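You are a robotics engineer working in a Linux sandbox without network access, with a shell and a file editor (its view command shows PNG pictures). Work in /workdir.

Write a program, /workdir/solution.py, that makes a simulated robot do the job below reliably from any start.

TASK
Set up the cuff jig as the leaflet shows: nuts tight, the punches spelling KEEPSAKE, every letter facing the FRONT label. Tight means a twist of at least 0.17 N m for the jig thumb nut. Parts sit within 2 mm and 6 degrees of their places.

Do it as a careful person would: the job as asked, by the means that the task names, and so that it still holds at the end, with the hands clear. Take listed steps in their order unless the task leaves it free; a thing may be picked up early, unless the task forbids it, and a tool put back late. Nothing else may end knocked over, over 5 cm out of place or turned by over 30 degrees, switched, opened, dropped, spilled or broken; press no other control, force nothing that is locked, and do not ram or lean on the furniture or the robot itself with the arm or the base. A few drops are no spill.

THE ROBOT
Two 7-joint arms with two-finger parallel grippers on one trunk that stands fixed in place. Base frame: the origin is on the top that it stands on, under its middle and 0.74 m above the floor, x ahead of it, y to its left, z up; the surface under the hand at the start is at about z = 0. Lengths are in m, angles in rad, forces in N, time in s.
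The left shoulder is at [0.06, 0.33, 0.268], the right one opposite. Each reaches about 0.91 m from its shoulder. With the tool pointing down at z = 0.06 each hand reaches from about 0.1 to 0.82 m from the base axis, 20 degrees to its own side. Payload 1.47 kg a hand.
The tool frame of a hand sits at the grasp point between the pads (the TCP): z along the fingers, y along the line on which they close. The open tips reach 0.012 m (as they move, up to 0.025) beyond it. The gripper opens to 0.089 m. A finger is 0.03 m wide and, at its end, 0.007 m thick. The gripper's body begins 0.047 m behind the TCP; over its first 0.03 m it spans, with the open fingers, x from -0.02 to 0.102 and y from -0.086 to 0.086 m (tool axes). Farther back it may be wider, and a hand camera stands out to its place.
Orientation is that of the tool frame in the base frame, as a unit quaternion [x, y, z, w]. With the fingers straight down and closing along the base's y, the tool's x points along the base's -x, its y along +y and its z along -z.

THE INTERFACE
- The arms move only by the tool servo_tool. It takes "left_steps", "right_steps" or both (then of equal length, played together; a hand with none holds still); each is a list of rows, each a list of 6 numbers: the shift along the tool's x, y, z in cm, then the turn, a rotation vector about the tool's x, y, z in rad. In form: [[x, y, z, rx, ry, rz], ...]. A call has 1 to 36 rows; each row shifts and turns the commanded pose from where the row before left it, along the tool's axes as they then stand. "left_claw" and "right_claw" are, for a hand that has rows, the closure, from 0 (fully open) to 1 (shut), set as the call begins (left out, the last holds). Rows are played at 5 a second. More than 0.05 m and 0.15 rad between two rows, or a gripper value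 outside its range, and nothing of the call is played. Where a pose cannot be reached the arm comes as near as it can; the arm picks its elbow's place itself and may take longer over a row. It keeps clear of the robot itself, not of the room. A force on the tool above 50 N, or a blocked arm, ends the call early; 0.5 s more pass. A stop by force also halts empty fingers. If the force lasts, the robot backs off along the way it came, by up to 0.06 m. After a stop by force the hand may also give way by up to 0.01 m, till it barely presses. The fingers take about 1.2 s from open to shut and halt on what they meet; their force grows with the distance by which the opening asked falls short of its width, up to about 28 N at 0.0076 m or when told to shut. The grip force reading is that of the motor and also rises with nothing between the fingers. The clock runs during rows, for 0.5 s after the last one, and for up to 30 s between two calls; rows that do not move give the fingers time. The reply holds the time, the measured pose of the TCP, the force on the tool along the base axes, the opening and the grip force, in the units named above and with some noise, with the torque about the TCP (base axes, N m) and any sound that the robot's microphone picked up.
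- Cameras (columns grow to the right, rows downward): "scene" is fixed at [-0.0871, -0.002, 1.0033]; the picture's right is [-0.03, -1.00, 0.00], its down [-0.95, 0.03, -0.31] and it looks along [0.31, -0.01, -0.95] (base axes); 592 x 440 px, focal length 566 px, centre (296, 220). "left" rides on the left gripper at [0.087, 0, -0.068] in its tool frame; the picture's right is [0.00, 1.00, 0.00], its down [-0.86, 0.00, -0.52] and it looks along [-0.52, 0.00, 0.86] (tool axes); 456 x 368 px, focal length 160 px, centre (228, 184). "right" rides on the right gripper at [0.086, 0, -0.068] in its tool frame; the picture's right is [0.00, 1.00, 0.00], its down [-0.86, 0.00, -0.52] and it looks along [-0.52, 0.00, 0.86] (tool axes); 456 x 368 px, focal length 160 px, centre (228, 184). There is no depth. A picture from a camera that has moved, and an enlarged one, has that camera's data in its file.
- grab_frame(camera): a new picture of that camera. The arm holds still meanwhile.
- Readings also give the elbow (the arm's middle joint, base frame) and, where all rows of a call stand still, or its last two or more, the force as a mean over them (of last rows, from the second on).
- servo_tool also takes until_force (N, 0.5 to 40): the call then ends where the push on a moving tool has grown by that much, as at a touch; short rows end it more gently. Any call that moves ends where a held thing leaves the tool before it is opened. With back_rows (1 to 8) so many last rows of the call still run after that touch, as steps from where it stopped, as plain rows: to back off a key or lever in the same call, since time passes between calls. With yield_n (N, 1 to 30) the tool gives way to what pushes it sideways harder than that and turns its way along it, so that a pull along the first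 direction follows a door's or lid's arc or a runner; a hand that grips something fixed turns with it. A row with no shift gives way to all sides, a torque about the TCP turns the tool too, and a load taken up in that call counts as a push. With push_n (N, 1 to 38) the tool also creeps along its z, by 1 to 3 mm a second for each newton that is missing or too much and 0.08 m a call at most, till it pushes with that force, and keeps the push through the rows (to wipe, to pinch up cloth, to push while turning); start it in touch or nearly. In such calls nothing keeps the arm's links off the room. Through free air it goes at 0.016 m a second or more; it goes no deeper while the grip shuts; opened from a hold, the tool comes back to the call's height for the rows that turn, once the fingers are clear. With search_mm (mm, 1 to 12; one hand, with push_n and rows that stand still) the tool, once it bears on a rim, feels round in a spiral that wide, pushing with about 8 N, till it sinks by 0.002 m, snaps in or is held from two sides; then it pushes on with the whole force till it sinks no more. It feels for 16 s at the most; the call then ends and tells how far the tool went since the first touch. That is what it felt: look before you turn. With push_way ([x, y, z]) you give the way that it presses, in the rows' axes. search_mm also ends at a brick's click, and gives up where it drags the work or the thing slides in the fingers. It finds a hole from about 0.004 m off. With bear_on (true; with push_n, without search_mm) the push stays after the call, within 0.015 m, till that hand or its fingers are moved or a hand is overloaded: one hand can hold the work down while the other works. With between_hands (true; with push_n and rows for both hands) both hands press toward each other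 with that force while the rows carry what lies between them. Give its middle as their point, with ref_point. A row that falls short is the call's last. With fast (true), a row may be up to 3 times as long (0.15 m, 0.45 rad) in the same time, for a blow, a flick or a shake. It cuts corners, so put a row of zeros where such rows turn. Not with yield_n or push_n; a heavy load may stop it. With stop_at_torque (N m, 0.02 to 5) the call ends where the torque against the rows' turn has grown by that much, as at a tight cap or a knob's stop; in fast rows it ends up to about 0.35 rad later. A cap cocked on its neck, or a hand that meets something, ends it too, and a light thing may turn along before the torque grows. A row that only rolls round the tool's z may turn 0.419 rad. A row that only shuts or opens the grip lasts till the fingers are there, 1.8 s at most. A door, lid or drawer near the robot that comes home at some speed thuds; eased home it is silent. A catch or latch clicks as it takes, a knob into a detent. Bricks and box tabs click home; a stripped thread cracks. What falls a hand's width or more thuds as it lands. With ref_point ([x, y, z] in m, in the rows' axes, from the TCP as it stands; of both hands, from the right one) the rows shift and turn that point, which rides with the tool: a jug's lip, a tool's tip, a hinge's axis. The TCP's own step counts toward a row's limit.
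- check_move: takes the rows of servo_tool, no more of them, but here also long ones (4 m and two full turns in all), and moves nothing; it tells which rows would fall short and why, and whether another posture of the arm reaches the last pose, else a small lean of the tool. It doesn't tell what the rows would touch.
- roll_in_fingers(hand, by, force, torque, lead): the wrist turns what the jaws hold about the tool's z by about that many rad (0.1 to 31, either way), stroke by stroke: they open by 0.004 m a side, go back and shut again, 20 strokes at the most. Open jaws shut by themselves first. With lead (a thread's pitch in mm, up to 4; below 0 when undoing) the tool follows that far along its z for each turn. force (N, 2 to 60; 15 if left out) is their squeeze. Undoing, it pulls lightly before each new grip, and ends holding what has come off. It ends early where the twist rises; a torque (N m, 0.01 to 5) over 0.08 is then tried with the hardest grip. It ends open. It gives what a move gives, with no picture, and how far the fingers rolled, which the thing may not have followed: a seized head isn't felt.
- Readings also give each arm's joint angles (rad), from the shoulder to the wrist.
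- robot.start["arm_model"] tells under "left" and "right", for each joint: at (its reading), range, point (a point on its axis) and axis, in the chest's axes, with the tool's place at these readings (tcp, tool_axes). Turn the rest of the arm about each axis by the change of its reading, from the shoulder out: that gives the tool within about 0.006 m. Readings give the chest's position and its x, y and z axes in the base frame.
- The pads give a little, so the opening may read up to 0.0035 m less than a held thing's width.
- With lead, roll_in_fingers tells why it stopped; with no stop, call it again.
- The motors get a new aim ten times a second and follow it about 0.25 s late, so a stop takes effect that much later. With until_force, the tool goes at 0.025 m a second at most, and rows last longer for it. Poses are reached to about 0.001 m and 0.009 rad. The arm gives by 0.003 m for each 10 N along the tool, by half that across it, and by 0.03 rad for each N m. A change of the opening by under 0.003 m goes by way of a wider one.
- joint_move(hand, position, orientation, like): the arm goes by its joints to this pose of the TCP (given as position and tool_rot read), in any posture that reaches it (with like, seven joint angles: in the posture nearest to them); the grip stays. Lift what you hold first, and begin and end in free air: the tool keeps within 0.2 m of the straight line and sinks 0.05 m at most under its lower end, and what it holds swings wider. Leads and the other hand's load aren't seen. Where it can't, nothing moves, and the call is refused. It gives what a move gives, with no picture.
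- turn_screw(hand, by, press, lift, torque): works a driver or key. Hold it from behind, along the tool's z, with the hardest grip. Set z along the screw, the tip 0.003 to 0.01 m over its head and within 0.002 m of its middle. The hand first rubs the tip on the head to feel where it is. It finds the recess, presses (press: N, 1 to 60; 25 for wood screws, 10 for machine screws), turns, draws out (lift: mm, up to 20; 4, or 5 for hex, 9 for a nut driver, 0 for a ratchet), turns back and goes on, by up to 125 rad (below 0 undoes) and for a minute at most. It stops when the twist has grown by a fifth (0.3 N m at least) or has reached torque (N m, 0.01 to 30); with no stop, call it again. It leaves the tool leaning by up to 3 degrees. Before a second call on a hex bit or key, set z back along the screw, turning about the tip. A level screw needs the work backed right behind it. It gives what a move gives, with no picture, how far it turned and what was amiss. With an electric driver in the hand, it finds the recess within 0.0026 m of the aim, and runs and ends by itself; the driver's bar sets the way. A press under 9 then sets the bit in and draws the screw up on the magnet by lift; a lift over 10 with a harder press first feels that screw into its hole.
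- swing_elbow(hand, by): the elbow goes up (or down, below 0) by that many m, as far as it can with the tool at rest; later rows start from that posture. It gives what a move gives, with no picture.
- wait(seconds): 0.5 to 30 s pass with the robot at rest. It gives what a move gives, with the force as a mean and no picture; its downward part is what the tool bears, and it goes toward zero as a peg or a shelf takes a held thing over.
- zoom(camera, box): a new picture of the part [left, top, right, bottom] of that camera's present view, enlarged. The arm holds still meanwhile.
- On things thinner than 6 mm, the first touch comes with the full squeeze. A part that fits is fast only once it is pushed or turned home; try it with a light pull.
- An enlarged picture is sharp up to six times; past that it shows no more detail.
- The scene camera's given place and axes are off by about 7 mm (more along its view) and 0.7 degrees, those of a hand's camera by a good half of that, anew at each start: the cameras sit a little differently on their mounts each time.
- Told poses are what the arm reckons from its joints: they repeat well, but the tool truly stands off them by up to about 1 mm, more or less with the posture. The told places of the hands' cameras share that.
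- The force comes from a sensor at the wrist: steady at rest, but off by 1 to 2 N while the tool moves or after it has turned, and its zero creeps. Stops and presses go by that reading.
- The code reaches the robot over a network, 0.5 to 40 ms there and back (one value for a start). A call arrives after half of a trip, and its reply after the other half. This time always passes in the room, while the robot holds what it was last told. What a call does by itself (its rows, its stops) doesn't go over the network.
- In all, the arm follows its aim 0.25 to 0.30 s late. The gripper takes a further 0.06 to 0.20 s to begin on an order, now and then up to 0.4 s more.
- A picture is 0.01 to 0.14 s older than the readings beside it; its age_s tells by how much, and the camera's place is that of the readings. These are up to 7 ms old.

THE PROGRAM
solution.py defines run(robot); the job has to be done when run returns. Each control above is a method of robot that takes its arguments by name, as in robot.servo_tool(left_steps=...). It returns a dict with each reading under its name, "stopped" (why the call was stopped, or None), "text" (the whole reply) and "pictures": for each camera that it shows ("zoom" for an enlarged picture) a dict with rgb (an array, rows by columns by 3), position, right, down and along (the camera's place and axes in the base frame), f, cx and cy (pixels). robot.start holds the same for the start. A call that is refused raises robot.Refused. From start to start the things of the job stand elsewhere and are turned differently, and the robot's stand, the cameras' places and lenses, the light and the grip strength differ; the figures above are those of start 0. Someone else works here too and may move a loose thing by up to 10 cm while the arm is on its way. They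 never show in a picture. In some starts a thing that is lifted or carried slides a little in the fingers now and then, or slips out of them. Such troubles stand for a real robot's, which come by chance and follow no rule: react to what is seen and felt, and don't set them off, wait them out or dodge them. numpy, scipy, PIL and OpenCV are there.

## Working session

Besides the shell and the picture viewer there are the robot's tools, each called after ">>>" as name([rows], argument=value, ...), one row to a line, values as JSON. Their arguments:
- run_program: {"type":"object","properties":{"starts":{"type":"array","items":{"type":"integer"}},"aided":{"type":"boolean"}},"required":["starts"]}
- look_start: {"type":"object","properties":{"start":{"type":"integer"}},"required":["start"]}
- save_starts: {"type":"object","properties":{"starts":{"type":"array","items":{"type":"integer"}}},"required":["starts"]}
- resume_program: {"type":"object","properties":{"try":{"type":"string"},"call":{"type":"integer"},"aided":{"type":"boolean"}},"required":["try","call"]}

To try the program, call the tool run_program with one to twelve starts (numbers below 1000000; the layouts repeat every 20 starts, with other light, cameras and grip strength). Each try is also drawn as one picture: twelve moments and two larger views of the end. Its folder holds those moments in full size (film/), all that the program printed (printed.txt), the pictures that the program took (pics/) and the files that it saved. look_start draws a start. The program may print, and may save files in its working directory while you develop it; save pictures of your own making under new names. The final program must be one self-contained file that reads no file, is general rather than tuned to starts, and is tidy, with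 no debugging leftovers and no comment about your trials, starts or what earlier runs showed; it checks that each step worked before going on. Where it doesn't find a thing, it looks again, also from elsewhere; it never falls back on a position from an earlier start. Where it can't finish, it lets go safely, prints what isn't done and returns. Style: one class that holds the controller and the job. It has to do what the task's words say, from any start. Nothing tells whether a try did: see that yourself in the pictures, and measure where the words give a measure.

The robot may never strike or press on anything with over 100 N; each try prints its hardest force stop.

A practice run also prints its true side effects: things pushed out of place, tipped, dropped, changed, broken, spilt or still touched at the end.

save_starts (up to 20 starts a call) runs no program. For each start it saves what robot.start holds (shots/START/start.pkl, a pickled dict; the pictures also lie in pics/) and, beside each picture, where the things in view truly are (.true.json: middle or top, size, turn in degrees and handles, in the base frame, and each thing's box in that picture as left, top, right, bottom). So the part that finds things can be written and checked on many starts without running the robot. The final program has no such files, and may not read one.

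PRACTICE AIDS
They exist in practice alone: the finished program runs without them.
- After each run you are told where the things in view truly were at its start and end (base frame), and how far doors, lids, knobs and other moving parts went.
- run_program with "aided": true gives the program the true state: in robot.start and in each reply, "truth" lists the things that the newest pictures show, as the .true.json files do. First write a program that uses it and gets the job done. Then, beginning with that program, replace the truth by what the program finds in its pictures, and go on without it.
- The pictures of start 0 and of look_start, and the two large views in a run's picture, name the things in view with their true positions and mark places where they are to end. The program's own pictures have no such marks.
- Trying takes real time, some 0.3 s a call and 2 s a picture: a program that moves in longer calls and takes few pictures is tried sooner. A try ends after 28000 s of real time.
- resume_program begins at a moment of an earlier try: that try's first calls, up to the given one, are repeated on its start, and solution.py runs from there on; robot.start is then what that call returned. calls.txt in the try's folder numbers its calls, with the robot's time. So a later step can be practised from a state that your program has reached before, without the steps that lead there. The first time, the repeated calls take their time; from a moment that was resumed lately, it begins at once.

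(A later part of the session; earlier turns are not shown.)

```bash
cd /workdir && cat src/d_job.py
```

```text
class CuffJigJob:
    """The controller and the job.  One arm works at a time while the other is raised out of the way."""

    def __init__(self, robot):
        self.robot, self.state, self.hand = robot, robot.start, None
        self.arms = robot.start["arm_model"]
        self.chest = frame(1000 * np.array(self.state["chest position"]))
        self.chest[:3, :3] = np.transpose(self.state["chest axes"])
        self.shoulders = {hand: placed(self.chest, 1000 * np.array(arm["point"]))[0] for hand, arm in self.arms.items()}
        self.columns = np.array([self.chest[:3, 3], *self.shoulders.values()])
        self.mounts, self.grey, self.floor, self.wall = {}, 1.0, 5.0, np.inf
        self.ground, self.room = np.zeros(MAP_SIZE, np.float32), np.zeros(MAP_SIZE, np.float32)
        self.blocked_poses, self.load = [], np.zeros((0, 3))
        self.jig, self.rack = make_thing("jig", JIG), make_thing("rack", RACK)
        self.blank = make_thing("blank", BLANK, self.jig, (0, 0, 28))
        self.bar = make_thing("guide bar", BAR, self.jig, (0, 0, 44))
        self.nuts = [make_thing(side + " nut", NUT, self.jig, (x, 0, 67)) for side, x in zip(("left", "right"), STUDS)]
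        self.punches = [make_thing(f"punch {i + 1} ({letter})", PUNCH, self.bar, (x, 0, 20), letter)
                        for i, (letter, x) in enumerate(zip(WORD, SLOTS))]
        self.parts = [self.blank, self.bar, *self.nuts, *self.punches]

    # ------------------------------------------------------------ arm

    @property
    def tool(self):
        turn = Rotation.from_quat(self.state[self.hand + "_tool_rot"]).as_rotvec(degrees=True)
        return frame(1000 * np.array(self.state[self.hand + "_position"]), turn)

    @property
    def opening(self):
        return 1000 * self.state[self.hand + "_gripper_width"]

    @property
    def joints(self):
        return np.array(self.state[self.hand + "_joint angles"])

    def bearing(self, point):
        x, y = point[:2] - self.shoulders[self.hand][:2]
        return np.degrees(np.arctan2(y, x))

    def forward(self, joints):
        """The tool's pose at these joint angles, and the joints' axes and points."""
        arm = self.arms[self.hand]
        axes, points = np.array(arm["axis"]), 1000 * np.array(arm["point"])
        links = [self.chest]
        for link in frame(points, np.degrees(axes * (joints - arm["at"])[:, None])) @ frame(-points):
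            links.append(links[-1] @ link)
        end = frame(1000 * np.array(arm["tcp"]))
        end[:3, :3] = np.transpose(arm["tool_axes"])
        links = np.array(links[1:])
        return links[-1] @ end, np.einsum("ijk,ik->ij", links[:, :3, :3], axes), placed(links, points[:, None])[:, 0]

    def posture(self, pose):
        """Joint angles with an upright elbow for a tool pose, and how far they stay from trouble (rad)."""
        arm = self.arms[self.hand]
        joints = np.array([arm["axis"][0][2] * np.radians(self.bearing(pose[:3, 3])), 0, 0, 2, 0, 1.14, 0])
        now, axes, _ = self.forward(joints)
        twist = inv(now) @ pose
        joints[6] = np.arctan2(twist[1, 0] - twist[0, 1], twist[0, 0] + twist[1, 1]) * (axes[6] @ now[:3, 2])
        for _ in range(25):
            now, axes, points = self.forward(joints)
            miss = np.r_[pose[:3, 3] - now[:3, 3], 200 * np.radians(turn_of(pose @ inv(now)))]
            if norm(miss) < 0.5:
                joints[6] = (joints[6] + np.pi) % (2 * np.pi) - np.pi
                low, high = np.transpose(arm["range"])
                spare = np.minimum(joints - low, high - joints) - [0, 0, 0, 0, 0.2, 0.1, 0.2]
                return joints, min(spare.min(), joints[3] - 0.5, joints[5] - 0.1)
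            slopes = np.c_[np.cross(axes, now[:3, 3] - points), 200 * axes].T * [1, 1, 0, 1, 1, 1, 1]
            step = slopes.T @ np.linalg.solve(slopes @ slopes.T + 50 * np.eye(6), miss)
            joints = joints + step / max(1, 2 * abs(step).max())
        return joints, -1.0

    def servo(self, path, opening=None, pace=35.0, **guards):
        """Take the tool through the poses at pace mm a row; True if nothing stopped it."""
        rows, at = [], self.tool
        for goal in path:
            distance, angle = apart(at, goal)
            count = int(max(distance / pace, angle / 7)) + 1
            shift, turn = (goal[:3, 3] - at[:3, 3]) / count, turn_of(inv(at) @ goal) / count
            for _ in range(count):
                rows.append(np.r_[shift @ at[:3, :3] / 10, np.radians(turn)].tolist())
                at = frame(shift) @ at @ frame(turn=turn)
        rows = rows or [[0.0] * 6]
        if opening is not None:
            guards[self.hand + "_claw"] = float(np.clip(1 - opening / 89, 0, 1))
        for first in range(0, len(rows), 36):
            self.state = self.robot.servo_tool(**{self.hand + "_steps": rows[first:first + 36]}, **guards)
            if self.state["stopped"]:
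                return False
        return True

    def grip(self, opening):
        self.servo([], opening)

    def ease(self, goal):
        """Go to a pose among things; at a touch back off a little and return False."""
        arrived = self.servo([goal], pace=5, until_force=6)
        if not arrived:
            self.servo([raised(self.tool, 3)])
        return arrived

    def settle(self, goal, within=0.4):
        """Go to a nearby pose and take out what the joints' friction leaves."""
        for _ in range(4):
            if max(apart(self.tool, goal)) < within or not self.ease(goal):
                break

    def swing(self, pose, joints):
        try:
            self.state = self.robot.joint_move(
                hand=self.hand, position=(pose[:3, 3] / 1000).tolist(), like=joints.tolist(),
                orientation=Rotation.from_matrix(pose[:3, :3]).as_quat().tolist())
        except self.robot.Refused:
            return False
        return not self.state["stopped"]

    def route(self, goal, margin):
        """Poses on the joints' way to above a goal that keep the hand and its load off the things and the wall."""
        points = np.vstack([*hand_skin(round(self.opening), 3), self.load])
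        path = np.array([self.forward(joints)[0] for joints in np.linspace(self.joints, self.posture(goal)[0], 25)])
        path[0], path[-1] = self.tool, goal
        path[:, 0, 3] -= (placed(path, points)[..., 0].max(1) + margin - self.wall).clip(0)
        own = np.linspace(path[0, 2, 3], path[-1, 2, 3], len(path))
        path[:, 2, 3] = 0
        path[:, 2, 3] = own.clip(margin - headroom(self.relief(margin), path, points))
        return path

    def travel(self, goal):
        """Bring the hand to a pose, or as low over it as is safe; False if the arm can't."""
        path = self.route(goal, 30)
        joints, spare = self.posture(path[-1])
        if spare < 0.03:
            return False
        if apart(self.tool, path[0])[0] > 3:
            self.servo(path[:1])
        return self.swing(path[-1], joints)

    def use(self, hand):
        """Raise the other arm out of the way and go on with this one."""
        if hand == self.hand:
            return
        self.hand = "left" if hand == "right" else "right"
        self.withdraw()
        twist = self.joints[2]
        joints = np.array([0.45 - twist, 0, twist, 0.35, 0, 1.9, self.joints[6]])
        if not self.swing(self.forward(joints)[0], joints):
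            raise RuntimeError(f"the {self.hand} arm can't be raised out of the way")
        self.hand = hand
        self.grip(89)
        if hand in self.mounts:
            self.locate(self.jig)
        else:
            self.calibrate()

    def withdraw(self):
        if self.tool[2, 3] < 230:
            self.servo([raised(self.tool, 250 - self.tool[2, 3])])

    # ------------------------------------------------------------ what is known of the table

    def scene(self, *without):
        """(shape, pose) of the things whose places are known."""
        return [(thing.shape, thing.pose) for thing in [self.jig, self.rack, *self.parts]
                if thing.pose is not None and thing not in without]

    def relief(self, margin, without=None, column_radius=47):
        """Height map of the table, the robot's columns and the known things, widened by a margin."""
        heights = self.ground.copy()
        columns = [top + circle(0, column_radius, 0)[:, :3] for top in self.columns]
        points = np.vstack(columns + [placed(pose, shape.points) for shape, pose in self.scene(without)])
        np.maximum.at(heights, map_cell(points), points[:, 2])
        heights = cv2.morphologyEx(heights, cv2.MORPH_CLOSE, np.ones((5, 5)))
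        return cv2.dilate(heights, np.ones((2 * margin + 1,) * 2))

    def racked(self, part):
        return part.pose is not None and apart(part.pose, self.rack.pose @ RACK_STANDS)[0].min() < 6

    def assembly(self, thing):
        """A thing and the parts that it carries."""
        return [thing] + [part for part in self.parts
                          if thing is self.jig and part.mounted or thing is self.rack and self.racked(part)]

    def members(self, thing):
        """(shape, pose in the thing's frame) of its assembly."""
        parts = self.assembly(thing)[1:]
        return [(thing.shape, np.eye(4))] + [(part.shape, inv(thing.pose) @ part.pose) for part in parts]

    def standing(self, pose):
        return raised(levelled(pose, (0, 1), 30), self.floor - pose[2, 3])

    def shift(self, thing, pose):
        for part in self.assembly(thing)[1:]:
            part.pose = pose @ inv(thing.pose) @ part.pose
        thing.pose = pose

    # ------------------------------------------------------------ looking

    def photograph(self, points, margin=12):
        """An enlarged picture, from where the hand is, of the points and a margin round them."""
        mount, full = self.mounts.get(self.hand, MOUNT), self.robot.start["pictures"][self.hand]
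        size = np.array(full["rgb"].shape[1::-1])
        view = Record(camera=self.tool @ mount, f=full["f"], centre=size / 2)
        pixels = project(view, points[:, None] + margin * square(0, 1, 1, 0)).reshape(-1, 2).clip(0, size)
        half = size / 2 * np.clip((np.ptp(pixels, axis=0) / size).max(), 1 / 6, 1)
        middle = ((pixels.min(0) + pixels.max(0)) / 2).clip(half, size - half)
        box = np.rint(np.r_[middle - half, middle + half]).astype(int).tolist()
        picture = self.robot.zoom(camera=self.hand, box=box)["pictures"]["zoom"]
        # The picture's axes tell the tool's turn more finely than the arm's reading does.
        axes = np.c_[picture["right"], picture["down"], picture["along"]] @ MOUNT[:3, :3].T
        tool = frame(self.tool[:3, 3], Rotation.from_matrix(axes).as_rotvec(degrees=True))
        return make_shot(picture, tool, mount, self.opening, self.grey)

    def close_ups(self, shape, poses):
        """Pictures that show a shape at all of the poses: one for each half if it is long."""
        corners = corners_of(shape.bounds)
        halves = [corners.clip([0, -99, -99]), corners.clip(None, [0, 99, 99])] if corners.max() > 50 else [corners]
        return [self.photograph(placed(np.array(poses), half).reshape(-1, 3)) for half in halves]

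    def views(self, centre, yaws=None, height=135, pitch=0):
        """Turn the camera round a point, or the nearest one with room for that; yields at each view."""
        spots = centre + UP * height + np.mgrid[-300:301:10, -300:301:10, :1].reshape(3, -1).T
        reach = norm((spots - self.shoulders[self.hand])[:, :2], axis=1)
        room = norm((spots[:, None] - self.columns)[..., :2], axis=2).min(1)
        cramped = (room < 222) | (reach > 680) | (spots[:, 0] > self.wall - 150)
        position = spots[np.argmin(norm((spots - centre)[:, :2], axis=1) + 999 * cramped)]
        for yaw in self.bearing(position) - np.array([300, 180, 60]) if yaws is None else yaws:
            if self.travel(downward(position, yaw, pitch)):
                yield

    def orbit(self, centre, radius):
        ring = np.vstack([centre + circle(0, radius, 0)[:, :3], centre + UP * 40, centre - UP * 40])
        return [mask(self.photograph(ring, 0), self.load) for _ in self.views(centre)]

    def overviews(self):
        """Pairs of wide pictures of the table, from one place after another."""
        for x, y in ((340, -110), (360, -300), (360, 120)):
            centre = np.array([x, y, self.floor])
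            yaws = self.bearing(centre) - np.array([40, 220])
            shots = [self.photograph(centre + square(0, 230, 420, 0)) for _ in self.views(centre, yaws, 335, 20)]
            if shots:
                yield shots

    def sightings(self, members, pose):
        """Pictures of the open fingers and the jig near a pose, each with the pose at which it seems to be."""
        shifts = frame(4 * np.vstack([np.zeros(3), np.eye(3), -np.eye(3)]))
        for _ in self.views(pose[:3, 3] + UP * 25, turn_of(pose)[2] + np.array([0, 90, 180, 270, 45, 225])):
            fingers = placed(self.tool, finger_shape(self.opening).points)
            shot = self.photograph(np.vstack([placed(pose, corners_of(JIG.bounds)), fingers]), 4)
            found, scores = climb(JIG, np.array([pose] * 16), [shot], np.array([6, 6, 5, 0, 0, 1.5]), tries=60)
            guesses = [*shifts @ pose, *found[distinct(found, scores, 5, 3, 2)]]
            seen, quality = max((fit(members, guess, [shot], (9, 9, 9, 0.7, 0.7, 3)) for guess in guesses), key=second)
            if quality > 0.47:
                yield shot, seen

    def calibrate(self):
        """Find the jig, and measure on it how the camera sits on the hand."""
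        known = [self.jig.pose] * (self.jig.pose is not None)
        spotted = (pose for shots in self.overviews() for pose in detect(JIG, shots[:1], self.floor, count=2)[0])
        members = self.members(self.jig)
        for pose in chain(known, spotted):
            pose = self.standing(pose) @ yawed(180 * any(pose[:3, 0] @ before[:3, 0] < 0 for before in known))
            seen = list(islice(self.sightings(members, pose), 4))
            if len(seen) >= 3:
                self.mounts[self.hand], pose = fit_mount(*zip(*seen), members)
                return self.shift(self.jig, levelled(pose, (0, 1)))
        raise RuntimeError("the jig was not found")

    def print_strength(self, yaw, height):
        """How much lettering shows on a long side of the jig; an undecided value if it can't be seen."""
        face = self.jig.pose @ yawed(yaw) @ frame([0, -30, 9], [90, 0, 0])
        facing = np.degrees(np.arctan2(face[1, 2], face[0, 2]))
        for _ in self.views(self.jig.pose[:3, 3], facing + np.array([180, 155, 205]), height):
            shade = np.log(patch(self.photograph(placed(face, square(0, 20, 5, 0))), face, 18, 3).mean(0) + 12)
            return (shade - cv2.GaussianBlur(shade[None], (0, 0), 10)[0]).std()
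        return 0.045

    def find_front(self):
        """Turn the jig's frame so that the lettered label is on its -y side."""
        for height in (135, 110, 160):
< truncated lines 280-536 >
...ean()
                if cost < least:
                    best = Record(grasp=grasps[index], width=widths[index], gap=gap, base=base, place=places[goal])
                    least = cost
            if best:
                return best
        return None

    def plan_drag(self, part):
        """A tool pose with shut fingers on a lying part and a shift that draws it into the open, or None."""
        if part.pose[2, 3] > self.floor + 24:
            return None
        points, price = placed(part.pose, part.shape.points), self.grasp_judge(part, 0)
        maps = [self.relief(margin, part) for margin in (0, 8, 16, 24)]
        fingers = hand_skin(0, 0)[0]

        def crowding(shift):
            way = [(maps[0], points + share * shift) for share in (0.25, 0.5, 0.75, 1)]
            end = [(heights, points + shift) for heights in maps]
            return (10 * sum(np.mean(heights[map_cell(at)] > at[:, 2] + 3) for heights, at in way)
                    + sum(np.mean(abs(heights[map_cell(at)] - self.floor) > 3) for heights, at in end))

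        own = np.zeros(MAP_SIZE, np.float32)
        np.maximum.at(own, map_cell(points), points[:, 2])
        own = cv2.dilate(own, np.ones((3, 3)))
        spots = points[distinct(frame(points), -norm(points - part.pose[:3, 3], axis=1), 25, 8, 360)]
        for shift in sorted(circle(0, 35, 0)[::3, :3], key=crowding)[:6]:
            for spot, yaw in product(spots, range(0, 360, 15)):
                tool = downward(spot, self.bearing(spot) - 180 + yaw)
                tool = raised(tool, -headroom(own, tool, fingers))
                if price(tool, 0) < 4 and price(frame(shift) @ tool, 0) < 4:
                    return tool, shift
        return None

    # ------------------------------------------------------------ handling

    def holds(self, plan):
        return abs(self.opening - plan.width + 1) < 3.5

    def approach(self, tool, opening):
        """Bring the hand a little above a pose, with the fingers at an opening; True if it got there."""
        above = backed(tool, 32)
        if not self.travel(above):
            return False
        self.grip(opening)
        return self.ease(above) and apart(self.tool, above)[0] < 4

    def let_go(self, plan):
        self.grip(plan.width + 2 * plan.gap)
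        self.load = self.load[:0]
        self.servo([backed(self.tool, 35)], pace=15)

    def drag(self, tool, shift):
        """Draw a part that can't be gripped where it lies into the open, under the finger tips."""
        self.blocked_poses.append(tool)
        if self.approach(tool, 0):
            if not self.servo([raised(tool, -5)], pace=4, until_force=4):
                self.servo([frame(shift) @ self.tool], pace=3, push_n=6)
            self.servo([raised(self.tool, 35)], pace=15)

    def pick(self, part, plan):
        """Grip a part, after a last look at it from close by; True if it is in the fingers."""
        tool = part.pose @ plan.grasp
        if not self.approach(tool, plan.width + 2 * plan.gap):
            self.blocked_poses.append(tool)
            return False
        pose = self.track(part, self.close_ups(part.shape, [part.pose]))
        if pose is None:
            return False
        if part.shape is BAR and chamfer_evidence(pose, [self.photograph(pose[None, :3, 3], 20)]) < -20:
            part.pose = pose @ frame(turn=[180, 0, 0])
            return False
        part.pose, tool = pose, raised(pose @ plan.grasp, -1.5 * (part.shape is BLANK))
        self.settle(backed(tool, 24), plan.gap / 4)
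        touched = not self.servo([tool], pace=4, until_force=4)
        if apart(self.tool, tool)[0] < 4.5:
            # A flat blank is only caught if the finger tips stay pressed on what it lies on.
            press = {"push_n": 5} if part.shape is BLANK and (touched or pose[2, 3] < self.floor + 4) else {}
            if press:
                self.servo([self.tool] * 5, **press)
            plan.grasp = inv(pose) @ raised(tool, self.tool[2, 3] - tool[2, 3])
            self.servo([self.tool] * 4, 0, **press)
            if self.holds(plan):
                return True
        self.blocked_poses.append(tool)
        self.let_go(plan)
        return False

    def carry(self, part, plan):
        """Bring a held part over its destination."""
        self.load = placed(inv(plan.grasp), part.shape.points)
        goal = target(plan) @ plan.grasp
        over = raised(goal, part.shape.entry + 14)
        if self.holds(plan) and self.servo(self.route(goal, 14)[::3], pace=20) and self.tool[2, 3] > over[2, 3]:
            self.ease(over)

    def sight(self, part, plan):
        """The grasp as the part now sits in the fingers, and the pose of its destination if that is seen."""
        shape, place = part.shape, target(plan)
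        shots = self.close_ups(shape, [self.tool @ inv(plan.grasp), raised(place, shape.entry / 2)])
        tool = shots[0].tool
        pose = fit_held(part, tool @ inv(plan.grasp), shots, self.scene())
        if max(apart(pose, tool @ inv(plan.grasp))) > 2.5:
            plan.grasp = inv(pose) @ tool
        if plan.base:
            base = self.track(plan.base, shots, [(shape, pose)])
            place = None if base is None else base @ plan.place
        return inv(pose) @ tool, place

    def lower(self, goal, shape):
        """Feel the way down to a goal; returns how far above it the tool was stopped."""
        gap = self.tool[2, 3] - goal[2, 3]
        for _ in range(4):
            self.servo([raised(self.tool, -gap - 2)], pace=1 + shape.entry / 15, until_force=4)
            before, gap = gap, self.tool[2, 3] - goal[2, 3]
            if gap < shape.short or gap > min(shape.entry - 2, before - 2):
                break
        if (shape is NUT or shape is BAR) and shape.short <= gap < shape.entry + 2:
            self.servo([self.tool] * 2, push_n=6, search_mm=3, push_way=(-self.tool[2, :3]).tolist())
        return self.tool[2, 3] - goal[2, 3]

    def put(self, part, plan):
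        """Take a held part to its destination and set it down; returns its pose if it went all the way."""
        shape, may_check, jammed = part.shape, bool(plan.base), False
        self.carry(part, plan)
        for _ in range(9):
            if not self.holds(plan):
                break
            grasp, place = self.sight(part, plan)
            if may_check and (place is None or jammed):
                self.locate(plan.base.base or plan.base)
                self.carry(part, plan)
                may_check = False
                continue
            if self.grasp_judge(part, 2)(target(plan) @ plan.grasp, plan.width) == np.inf:
                break
            place = target(plan) if place is None else place
            goal = place @ grasp
            hover = raised(goal, shape.entry + 4 if plan.base else 6)
            far = apart(self.tool, hover)[0] > 3
            self.settle(hover, 1.0 if far or shape is PUNCH else 0.4)
            if not far and self.holds(plan):
                jammed = self.lower(goal, shape) >= shape.short
                if not jammed:
                    return place
                self.servo([hover], pace=10)
        return None

    def lay_down(self):
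        """Lower whatever is held onto the freest part of the mat."""
        room = self.free_mat(self.relief(3))
        goal = self.tool
        goal[:2, 3] = np.unravel_index(room.argmax(), room.shape) + MAP_CORNER
        if room.any():
            self.servo(self.route(goal, 20)[::3], pace=20)
        self.servo([raised(self.tool, -self.tool[2, 3])], pace=4, until_force=4)

    def move(self, part, plan):
        """Take a part to its destination, or else set it aside; True if it was set down, not lost."""
        in_hole = part.shape is PUNCH and abs(part.pose[2, 2]) > 0.96
        lift = 28 * part.pose[:3, 2] * np.sign(part.pose[2, 2]) if in_hole else 8 * UP
        self.servo([frame(lift) @ self.tool], pace=10)
        part.pose = None
        place = self.put(part, plan)
        if place is None and self.holds(plan):
            aside = self.plan(part, plan.gap, plan)
            place, plan = aside and self.put(part, aside), aside or plan
        if place is None and self.holds(plan):
            self.lay_down()
        lost = self.tool @ inv(plan.grasp)
        part.pose = raised(lost, self.floor + 20 - lost[2, 3]) if place is None else place
        self.let_go(plan)
        return place is not None

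    def seated(self, part):
        """Whether the part's last seen pose is its seat, where studs, stops or a slot leave it hardly any play."""
        off = inv(part.base.pose @ part.seat) @ part.pose
        aside, height, turn = norm(off[:2, 3]), off[2, 3], apart(off, part.shape.alike)[1].min()
        if part.shape is NUT:
            return aside < 2.5 and -9 < height < 3 and off[2, 2] > 0.99
        if part.shape is PUNCH:
            return aside < 3 and -4 < height < 2.5 and turn < 15
        return aside < 2.2 and -4 < height + abs(off[2, 0]) * part.shape.bounds[0, 1] < 1.8 and turn < 6

    def check_seat(self, part):
        """Note whether a part is mounted; a punch's slot then tells its pose better than pictures do."""
        part.mounted = self.seated(part)
        if part.mounted and part.shape is PUNCH:
            part.pose = part.base.pose @ part.seat

    def fetch(self, part):
        """Move a part once, with the right arm if that can get at it; False if it was lost on the way."""
        for hand in ("right", "left"):
            self.use(hand)
            plan = self.plan(part, 4.5) or self.plan(part, 2)
            if plan:
                return not self.pick(part, plan) or self.move(part, plan)
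            pull = self.plan_drag(part)
            if pull:
                self.drag(*pull)
                return True
        raise RuntimeError(f"the {part.name} lies where the hands can't get at it")

    def glimpsed(self, punch):
        """Whether a picture from where the hand is shows a punch and its letter at the expected pose."""
        shots = self.close_ups(PUNCH, [punch.pose])
        pose = self.track(punch, shots)
        return pose is not None and lettering(pose, shots, self.scene(punch))[punch.letter][1] > 0.7

    def mount(self, part):
        """Make one move that brings a part towards its seat, and see what came of it."""
        if part.pose is None:
            self.locate(part)
        kept = self.fetch(part)
        if not (part.shape is PUNCH and self.seated(part) and self.glimpsed(part)):
            self.grip(89)
            self.locate(self.rack if self.racked(part) else self.jig)
            self.locate(part)
            if not kept:
                self.review()
        self.check_seat(part)

    def wrench(self, nut, jig):
        """Tool pose on the axis of a nut's stud, with the pads round the nut's rim."""
        stud = (jig @ nut.seat)[:3, 3]
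        return downward([*stud[:2], nut.pose[2, 3] - 3 + fingertip(24)], self.bearing(stud) - 180)

    def screw(self, tool):
        """Roll the nut under the tool down its 1 mm thread until the twist is reached; True if it was."""
        self.settle(raised(tool, 14))
        self.servo([tool], pace=3, until_force=5)
        lowest = placed(self.bar.pose, BAR.points)[:, 2].max() + fingertip(24) + 3.5
        for _ in range(5):
            if apart(self.tool, tool)[0] > 4:
                break
            self.state = self.robot.roll_in_fingers(hand=self.hand, by=31, lead=1.0, torque=TWIST)
            if "torque" in (self.state["stopped"] or ""):
                return True
            tool[:3, :3] = downward(UP, np.degrees(np.arctan2(-self.tool[0, 1], self.tool[1, 1])))[:3, :3]
            tool[2, 3] = max(tool[2, 3] - self.state["fingers rolled"] / (2 * np.pi), lowest)
            self.settle(tool, 1.2)
        return False

    def tighten(self, nut):
        """Run a nut down and tighten it, with an arm that has room to turn there."""
        self.use("right" if norm((nut.pose[:3, 3] - self.shoulders["right"])[:2]) > 222 else "left")
        if self.approach(self.wrench(nut, self.jig.pose), 36):
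            jig = self.track(self.jig, [self.photograph(nut.pose[None, :3, 3], 50)])
            if jig is not None:
                nut.tight = self.screw(self.wrench(nut, jig))
                self.grip(36)
                self.servo([raised(self.tool, 35)], pace=15)
        self.grip(89)
        nut.mounted = False
        self.review()
        on_top = self.jig.pose @ nut.seat
        nut.pose = raised(on_top, -6 * nut.tight)
        self.locate(nut)
        self.check_seat(nut)
        nut.tight = nut.tight and nut.mounted and nut.pose[2, 3] < on_top[2, 3] - 3.5

    def loose_parts(self):
        """The mounted parts that could still leave their seats."""
        covers = {self.blank.name: [self.bar], self.bar.name: self.nuts}
        return [part for part in self.assembly(self.jig)[1:] if not part.tight
                and all(apart(cover.pose, self.jig.pose @ cover.seat)[0] > 40 for cover in covers.get(part.name, ()))]

    def review(self):
        """Look at the jig again, and at whether the parts on it are still in their seats."""
        self.grip(89)
        self.locate(self.jig)
        parts, poses = self.loose_parts(), [self.jig.pose, raised(self.jig.pose, 35)]
        shots = [shot for _ in self.views(poses[1][:3, 3]) for shot in self.close_ups(JIG, poses)] if parts else []
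        for part in parts:
            pose = self.recognise(part, [part.pose], shots)
            part.pose = part.pose if pose is None else pose
            if pose is None or not self.seated(part):
                self.locate(part)
            self.check_seat(part)

    # ------------------------------------------------------------ the job

    def open_steps(self):
        """(action, part) for all that is still to do, in the leaflet's order."""
        return ([(self.mount, part) for part in (self.blank, self.bar, *self.nuts) if not part.mounted]
                + [(self.tighten, nut) for nut in self.nuts if not nut.tight]
                + [(self.mount, punch) for punch in self.punches if not punch.mounted])

    def run(self):
        try:
            self.use("right")
            self.survey()
            self.work()
        except (RuntimeError, self.robot.Refused) as trouble:
            print(f"Stopped: {trouble}. Not done:",
                  ", ".join(f"{action.__name__} {part.name}" for action, part in self.open_steps()))
            if len(self.load):
                self.lay_down()
                self.grip(self.opening + 10)
        self.withdraw()

    def work(self):
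        while self.open_steps():
            action, part = self.open_steps()[0]
            part.tries += 1
            if part.tries > 20:
                raise RuntimeError(f"too many tries with the {part.name}")
            action(part)
            if not self.open_steps():
                self.review()


def run(robot):
    CuffJigJob(robot).run()
```

```bash
cd /workdir && sed -n 278,540p src/d_job.py
```

```text
        """Turn the jig's frame so that the lettered label is on its -y side."""
        for height in (135, 110, 160):
            front, back = (self.print_strength(yaw, height) for yaw in (0, 180))
            if max(front, back) > 1.5 * min(front, back):
                self.jig.pose = self.jig.pose @ yawed(180 * (back > front))
                return
            self.locate(self.jig)
        raise RuntimeError("the FRONT label was not found")

    def map_leaflet(self, shot, paper):
        """Note the leaflet, which leans from a straight foot behind the jig towards the wall, and that wall."""
        for ends in on_level(shot, segments(shot, "wood"), 0):
            run = ends[1] - ends[0]
            away = unit(np.cross(UP, run))
            behind = away @ (ends[0] - self.jig.pose[:3, 3])
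            away = away * np.sign(behind)
            beyond = cell(shot, project(shot, np.linspace(*ends) + 8 * away))
            if norm(run) > 100 and abs(behind) > 150 and away[0] > 0.7 and paper[beyond].mean() > 0.6:
                foot, rise = ends.mean(0) + np.outer(np.arange(-400, 400), unit(run)), away + 2 * UP
                shown = np.convolve(paper[cell(shot, project(shot, foot + 12 * rise))], np.ones(41), "same") > 5
                slope = (foot[shown] + np.multiply.outer(np.arange(190), rise)[:, None]).reshape(-1, 3)
                np.maximum.at(self.ground, map_cell(slope), slope[:, 2].clip(max=275))
                self.wall = min(self.wall, ends[:, 0].mean() + 170)

    def map_table(self, shots):
        """Note the board, the bare parts of its mat, and the leaflet."""
        x, y = np.indices(MAP_SIZE // 2) * 2 + MAP_CORNER[:, None, None]
        grid, ring = np.dstack([x, y, 0 * x + self.floor]), placed(self.jig.pose, loop(square(0, 125, 50, 0))[:, :3])
        votes = np.zeros(x.shape)
        for shot in shots:
            tone = shot.log - np.median(shot.log[cell(shot, project(shot, ring))], 0)
            plain = np.ptp(tone, axis=2) < 0.2
            where = cell(shot, project(shot, grid))
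            votes += np.where(plain & (abs(tone[..., 1]) < 0.45), 1, -1.5)[where] * shot.clear[where]
            self.map_leaflet(shot, (np.ptp(tone, axis=2) < 0.25) & (tone[..., 1] > 0.1))
        bare = cv2.morphologyEx(np.uint8(votes > 0), cv2.MORPH_OPEN, np.ones((5, 5))).repeat(2, 0).repeat(2, 1)
        labels = cv2.connectedComponents(bare)[1]
        mat = np.uint8(labels == 1 + np.bincount(labels[map_cell(ring)], minlength=2)[1:].argmax())
        if mat.any():
            self.room = cv2.distanceTransform(mat, cv2.DIST_L2, 3)
            board = cv2.fillConvexPoly(0 * mat, cv2.convexHull(cv2.findNonZero(mat)), 1)
            self.ground = np.maximum(self.ground, np.float32(self.floor) * cv2.dilate(board, np.ones((11, 11))))

    def vacant(self, thing):
        """A test of poses for a thing: its core is above the table and clear of the other things."""
        size = np.ptp(thing.shape.bounds, axis=1)
        spine = np.eye(3)[size.argmax()] * (size.max() - size[1])
        core = np.outer(np.linspace(-0.4, 0.4, 7), spine) + thing.shape.bounds.mean(1)
        margin = min(size.min() / 2 - 2.5, 4.5)

        def test(poses):
            points = placed(poses, core)
            free = (points[..., 2] > (self.ground[map_cell(points)] - 40).clip(-3)).all(1)
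            for shape, pose in self.scene(thing) if thing.base else self.scene(thing, *self.parts):
                if not (thing.shape is PUNCH and (shape is RACK or shape is BAR)):
                    solid = shape.boxes if len(shape.boxes) else [shape.bounds]
                    free &= (distance_to(solid, placed(inv(pose), points)) < margin).sum(1) < 2
            return free
        return test

    def candidates(self, thing, guesses, shots):
        """The poses near rough guesses at which a thing's edges are met, best first."""
        shape, members, others = thing.shape, self.members(thing), self.scene(*self.assembly(thing))
        if thing.base:
            fits = [fit(members, guess, shots, scene=others) for guess in guesses]
            fits += [fit(members, pose @ mistake, shots, scene=others) for mistake in shape.mistakes
                     for pose, _ in sorted(fits, key=second)[-3 if shape is PUNCH else -1:]]
        else:
            leeway = (9, 9, 0.05, 0.02, 0.02, 9)
            fits = [fit(members, self.standing(guess), shots, leeway, scene=others) for guess in guesses]
        enough = 0.58 if shape is BLANK or shape is NUT else 0.45
        fits = [(pose, quality) for pose, quality in fits if quality > enough and self.vacant(thing)(pose[None])[0]]
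        if thing.letter:
            fits = [(pose, quality + 0.3 * max(lettering(turned, shots, others)[thing.letter][0]
                                               for turned in pose @ QUARTER_TURNS)) for pose, quality in fits]
        return [pose for pose, _ in sorted(fits, key=second, reverse=True)]

    def recognise(self, thing, guesses, shots):
        """The pose of a thing, from rough guesses and pictures from several sides, or None."""
        shape, before = thing.shape, self.jig.pose if thing.pose is None else thing.pose
        for pose in self.candidates(thing, guesses, shots):
            if shape is PUNCH:
                letter, pose = read_punch(pose, shots, self.scene(thing))
                if letter != thing.letter:
                    continue
                return pose
            if shape is NUT:
                return levelled(pose @ yawed(np.degrees(np.arctan2(pose[2, 1], pose[2, 0]))), (0, 2))
            if shape is BAR:
                evidence = chamfer_evidence(pose, shots) + 5 * pose[:3, 2] @ before[:3, 2]
                pose = levelled(pose @ frame(turn=[180 * (evidence < 0), 0, 0]), (1, 2), 2)
            if shape is BLANK:
                if max(coppery(pose, shot) for shot in shots) < 0.3:
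                    continue
                pose = levelled(pose @ frame(turn=[180 * (pose[2, 2] < 0), 0, 0]), (1,))
            return pose @ yawed(180 * (pose[:3, 0] @ self.jig.pose[:3, 0] < 0))
        return None

    def details(self, shape, pose):
        """Close pictures of what tells one side of a part from the other: a bar's slots, a punch's ends."""
        if shape is BAR:
            return [self.photograph(placed(pose, square(0, 18, 5, 0))) for _ in self.views(pose[:3, 3], None, 70, 15)]
        shots = []
        for end in placed(pose, np.outer(SIDES, UP * 35)):
            x, y, _ = pose[:3, 3] - end
            shots += [self.photograph(end[None], 20) for _ in self.views(end, [np.degrees(np.arctan2(y, x))], 60)]
        return shots

    def inspect(self, thing, centre):
        """Look for a thing round a point, from several sides; returns its pose or None."""
        shape = thing.shape
        shots = self.orbit(centre, np.ptp(shape.bounds) / 2 + (40 if shape is PUNCH or shape is NUT else 20))
        if len(shots) < 2:
            return None
        guesses = list(detect(shape, shots, self.floor, self.vacant(thing), 5)[0])
        if thing.pose is not None:
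            nearby, scores = climb(shape, np.array([thing.pose] * 12), shots, np.array([6, 6, 0.5, 0, 0, 3]))
            guesses += [thing.pose, nearby[scores.argmax()]]
        guesses = self.candidates(thing, guesses, shots)
        pose = self.recognise(thing, guesses, shots)
        if guesses and (shape is BAR and not thing.mounted or shape is PUNCH and pose is None):
            pose = self.recognise(thing, guesses, shots + self.details(shape, guesses[0]))
        return pose

    def places_to_look(self, thing, shots):
        """Where a thing was last known, what ever wider pictures suggest, and then the table bit by bit."""
        last = (self.jig if thing.pose is None else thing).pose[:3, 3]
        if thing.pose is not None:
            yield last
            shots = self.orbit(last, 100 + np.ptp(thing.shape.bounds) / 2)
        for wide in chain([shots], self.overviews()):
            poses, scores = detect(thing.shape, wide, self.floor, self.vacant(thing), 40) if wide else ([], [])
            if len(poses):
                yield from poses[distinct(poses, scores, 3, 50, 360), :3, 3]
        grid = np.array(list(product(range(130, 600, 100), range(-540, 400, 100), [self.floor + 15])))
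        yield from grid[np.argsort(norm(grid - last, axis=1))[:24]]

    def locate(self, thing, shots=()):
        """Find a thing wherever it is now."""
        for centre in self.places_to_look(thing, shots):
            pose = self.inspect(thing, centre)
            if pose is not None and norm((pose[:3, 3] - centre)[:2]) > 40:
                self.shift(thing, pose)
                pose = self.inspect(thing, pose[:3, 3])
            if pose is not None:
                return self.shift(thing, pose)
        raise RuntimeError(f"the {thing.name} was not found")

    def track(self, thing, shots, load=()):
        """A thing's pose in pictures from one place, or None if it is not where it was."""
        lean, scene = 2 if thing.shape is PUNCH else 0.05, [*self.scene(*self.assembly(thing)), *load]
        pose, quality = fit(self.members(thing), thing.pose, shots, (1, 1, 0.2, lean, lean, 2), scene=scene)
        return pose if quality > 0.38 and apart(pose, thing.pose)[0] < 4 else None

    def read_rack(self):
        """Find the punches that stand in the rack and share them out by their letters."""
        stands = sorted(self.rack.pose @ RACK_STANDS, key=lambda stand: apart(stand, self.jig.pose)[0])
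        for turn in (0, 40, -40):
            ends, unread = placed(np.array(stands), np.outer(SIDES, UP * 35)).reshape(-1, 3), []
            yaws = self.bearing(ends.mean(0)) + turn - np.array([300, 180, 60])
            shots = [self.photograph(ends) for _ in self.views(ends.mean(0), yaws)]
            for stand in stands if shots else []:
                poses, scores = climb(PUNCH, np.array([stand] * 8), shots, np.array([2, 2, 0.3, 4, 4, 3]))
                pose, quality = fit([(PUNCH, np.eye(4))], poses[scores.argmax()], shots, scene=self.scene(), reach=1)
                letter, pose = read_punch(pose, shots, self.scene())
                takers = [punch for punch in self.punches if punch.letter == letter and punch.pose is None]
                if quality > 0.45 and takers:
                    takers[0].pose = pose
                else:
                    unread.append(stand)
            if not unread:
                return
            stands = unread

    def survey(self):
        """With the jig found, balance the colours on the grey mat round it, and find everything else."""
        self.floor = self.jig.pose[2, 3]
        ring = placed(self.jig.pose, loop(square(0, 125, 50, 0))[:, :3])
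        shot = self.photograph(ring)
        mat = np.median(shot.rgb[cell(shot, project(shot, ring[in_sight(shot, ring, self.scene())]))], 0)
        self.grey = mat / mat.mean()
        self.find_front()
        shots = next(self.overviews(), [])
        self.map_table(shots)
        self.locate(self.rack, shots)
        self.read_rack()
        for part in (self.bar, *self.nuts, self.blank):
            self.locate(part, shots)

    # ------------------------------------------------------------ planning

    def destinations(self, part):
        """(base, poses in its frame) that a part may be taken to: its seat, else places to regrasp it."""
        yield part.base, part.seat @ part.shape.alike
        heights = self.relief(3, part)
        if part.shape is PUNCH:
            mouths = (self.rack.pose @ RACK_STANDS)[:, :3, 3]
            empty = RACK_STANDS[heights[map_cell(mouths)] < self.floor + 26]
            yield self.rack, (empty[:, None] @ QUARTER_TURNS).reshape(-1, 4, 4)
        room = self.free_mat(heights)
        spots = frame(np.pad(np.argwhere(room[::8, ::8] > 25) * 8 + MAP_CORNER, ((0, 0), (0, 1))))
        places = spots[:, None] @ yawed(np.arange(0, 360, 45))
        for stances in part.shape.stances:
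            body = placed(stances[0], part.shape.points)
            spare = room[map_cell(placed(places, body[::7]))].min(2)
            best = distinct(spots, spare.max(1), 4, 70, 360)
            poses = places[best][spare[best] > 8, None] @ raised(stances, self.floor - body[:, 2].min())
            yield None, poses.reshape(-1, 4, 4)

    def free_mat(self, heights):
        """Map of how far the bare, empty mat reaches round each place."""
        return np.minimum(self.room, cv2.distanceTransform(np.uint8(heights < self.floor + 1.5), cv2.DIST_L2, 3))

    def grasp_judge(self, part, gap):
        """A function that prices the risk of a tool pose at the part: infinite if it is not possible."""
        tight, easy, wide = self.relief(int(gap > 3), part), self.relief(3, part), self.relief(7, part, 76)

        def price(tool, width):
            fingers, body = hand_skin(width + 3 * (part.shape is BLANK), gap)
            way = np.array([backed(tool, distance) for distance in (0, 12, 30)])
            if headroom(tight, way, fingers) < -1.6 or headroom(wide, way, body) < 3:
                return np.inf
            spare = min(self.posture(tool)[1], self.posture(raised(tool, 80))[1])
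            if spare < 0.05 or placed(tool, body)[:, 0].max() > self.wall:
                return np.inf
            failures = sum(np.all(np.less(apart(tool, pose), (12, 20))) for pose in self.blocked_poses)
            return (headroom(easy, way, fingers) < 0) + 8 * max(0, 0.2 - spare) + 4 * failures
        return price

    def plan(self, part, gap, held=None):
        """The cheapest grasp and destination for a part, or None; a held grasp is kept to set it aside."""
        shape, price = part.shape, self.grasp_judge(part, gap)
        grasps, widths = (held.grasp[None], [held.width]) if held else (shape.grasps, shape.widths)
        first_cost = np.zeros(1) if held else shape.costs + leaning(part.pose @ grasps)
        pick_price = cache(lambda index: 0 if held else price(part.pose @ grasps[index], widths[index]))
        usable, holders = np.flatnonzero(np.isfinite(first_cost)), []
        for base, places in self.destinations(part):
            goals = base.pose @ places if base else places
            holders += list(goals) if base else []
            if held and base is part.base or not len(goals):
                continue
            dead_end = dead_end_test(shape, price, holders)
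            penalty = np.inf if not (base or held) and dead_end(part.pose) else 5
            onward_price = cache(lambda goal: penalty if dead_end(goals[goal]) else 0)
            costs = np.array([first_cost[usable] + leaning(goal @ grasps[usable]) for goal in goals])
            best, least = None, 30.0
            for goal, index in zip(*np.unravel_index(np.argsort(costs, axis=None), costs.shape)):
                cost, index = costs[goal, index], usable[index]
                if cost >= least:
                    break
                cost += pick_price(index)
                if cost < least:
                    tool = goals[goal] @ grasps[index]
                    cost += price(tool, widths[index])
                if cost < least and not base:
                    cost += onward_price(goal)
                if cost < least:
                    view = placed(raised(goals[goal], shape.entry + 4), corners_of(shape.bounds))
                    cost += 3 * screened(view, (raised(tool, shape.entry) @ MOUNT)[:3, 3], self.scene(part)).mean()
                if cost < least:
                    best = Record(grasp=grasps[index], width=widths[index], gap=gap, base=base, place=places[goal])
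                    least = cost
            if best:
```

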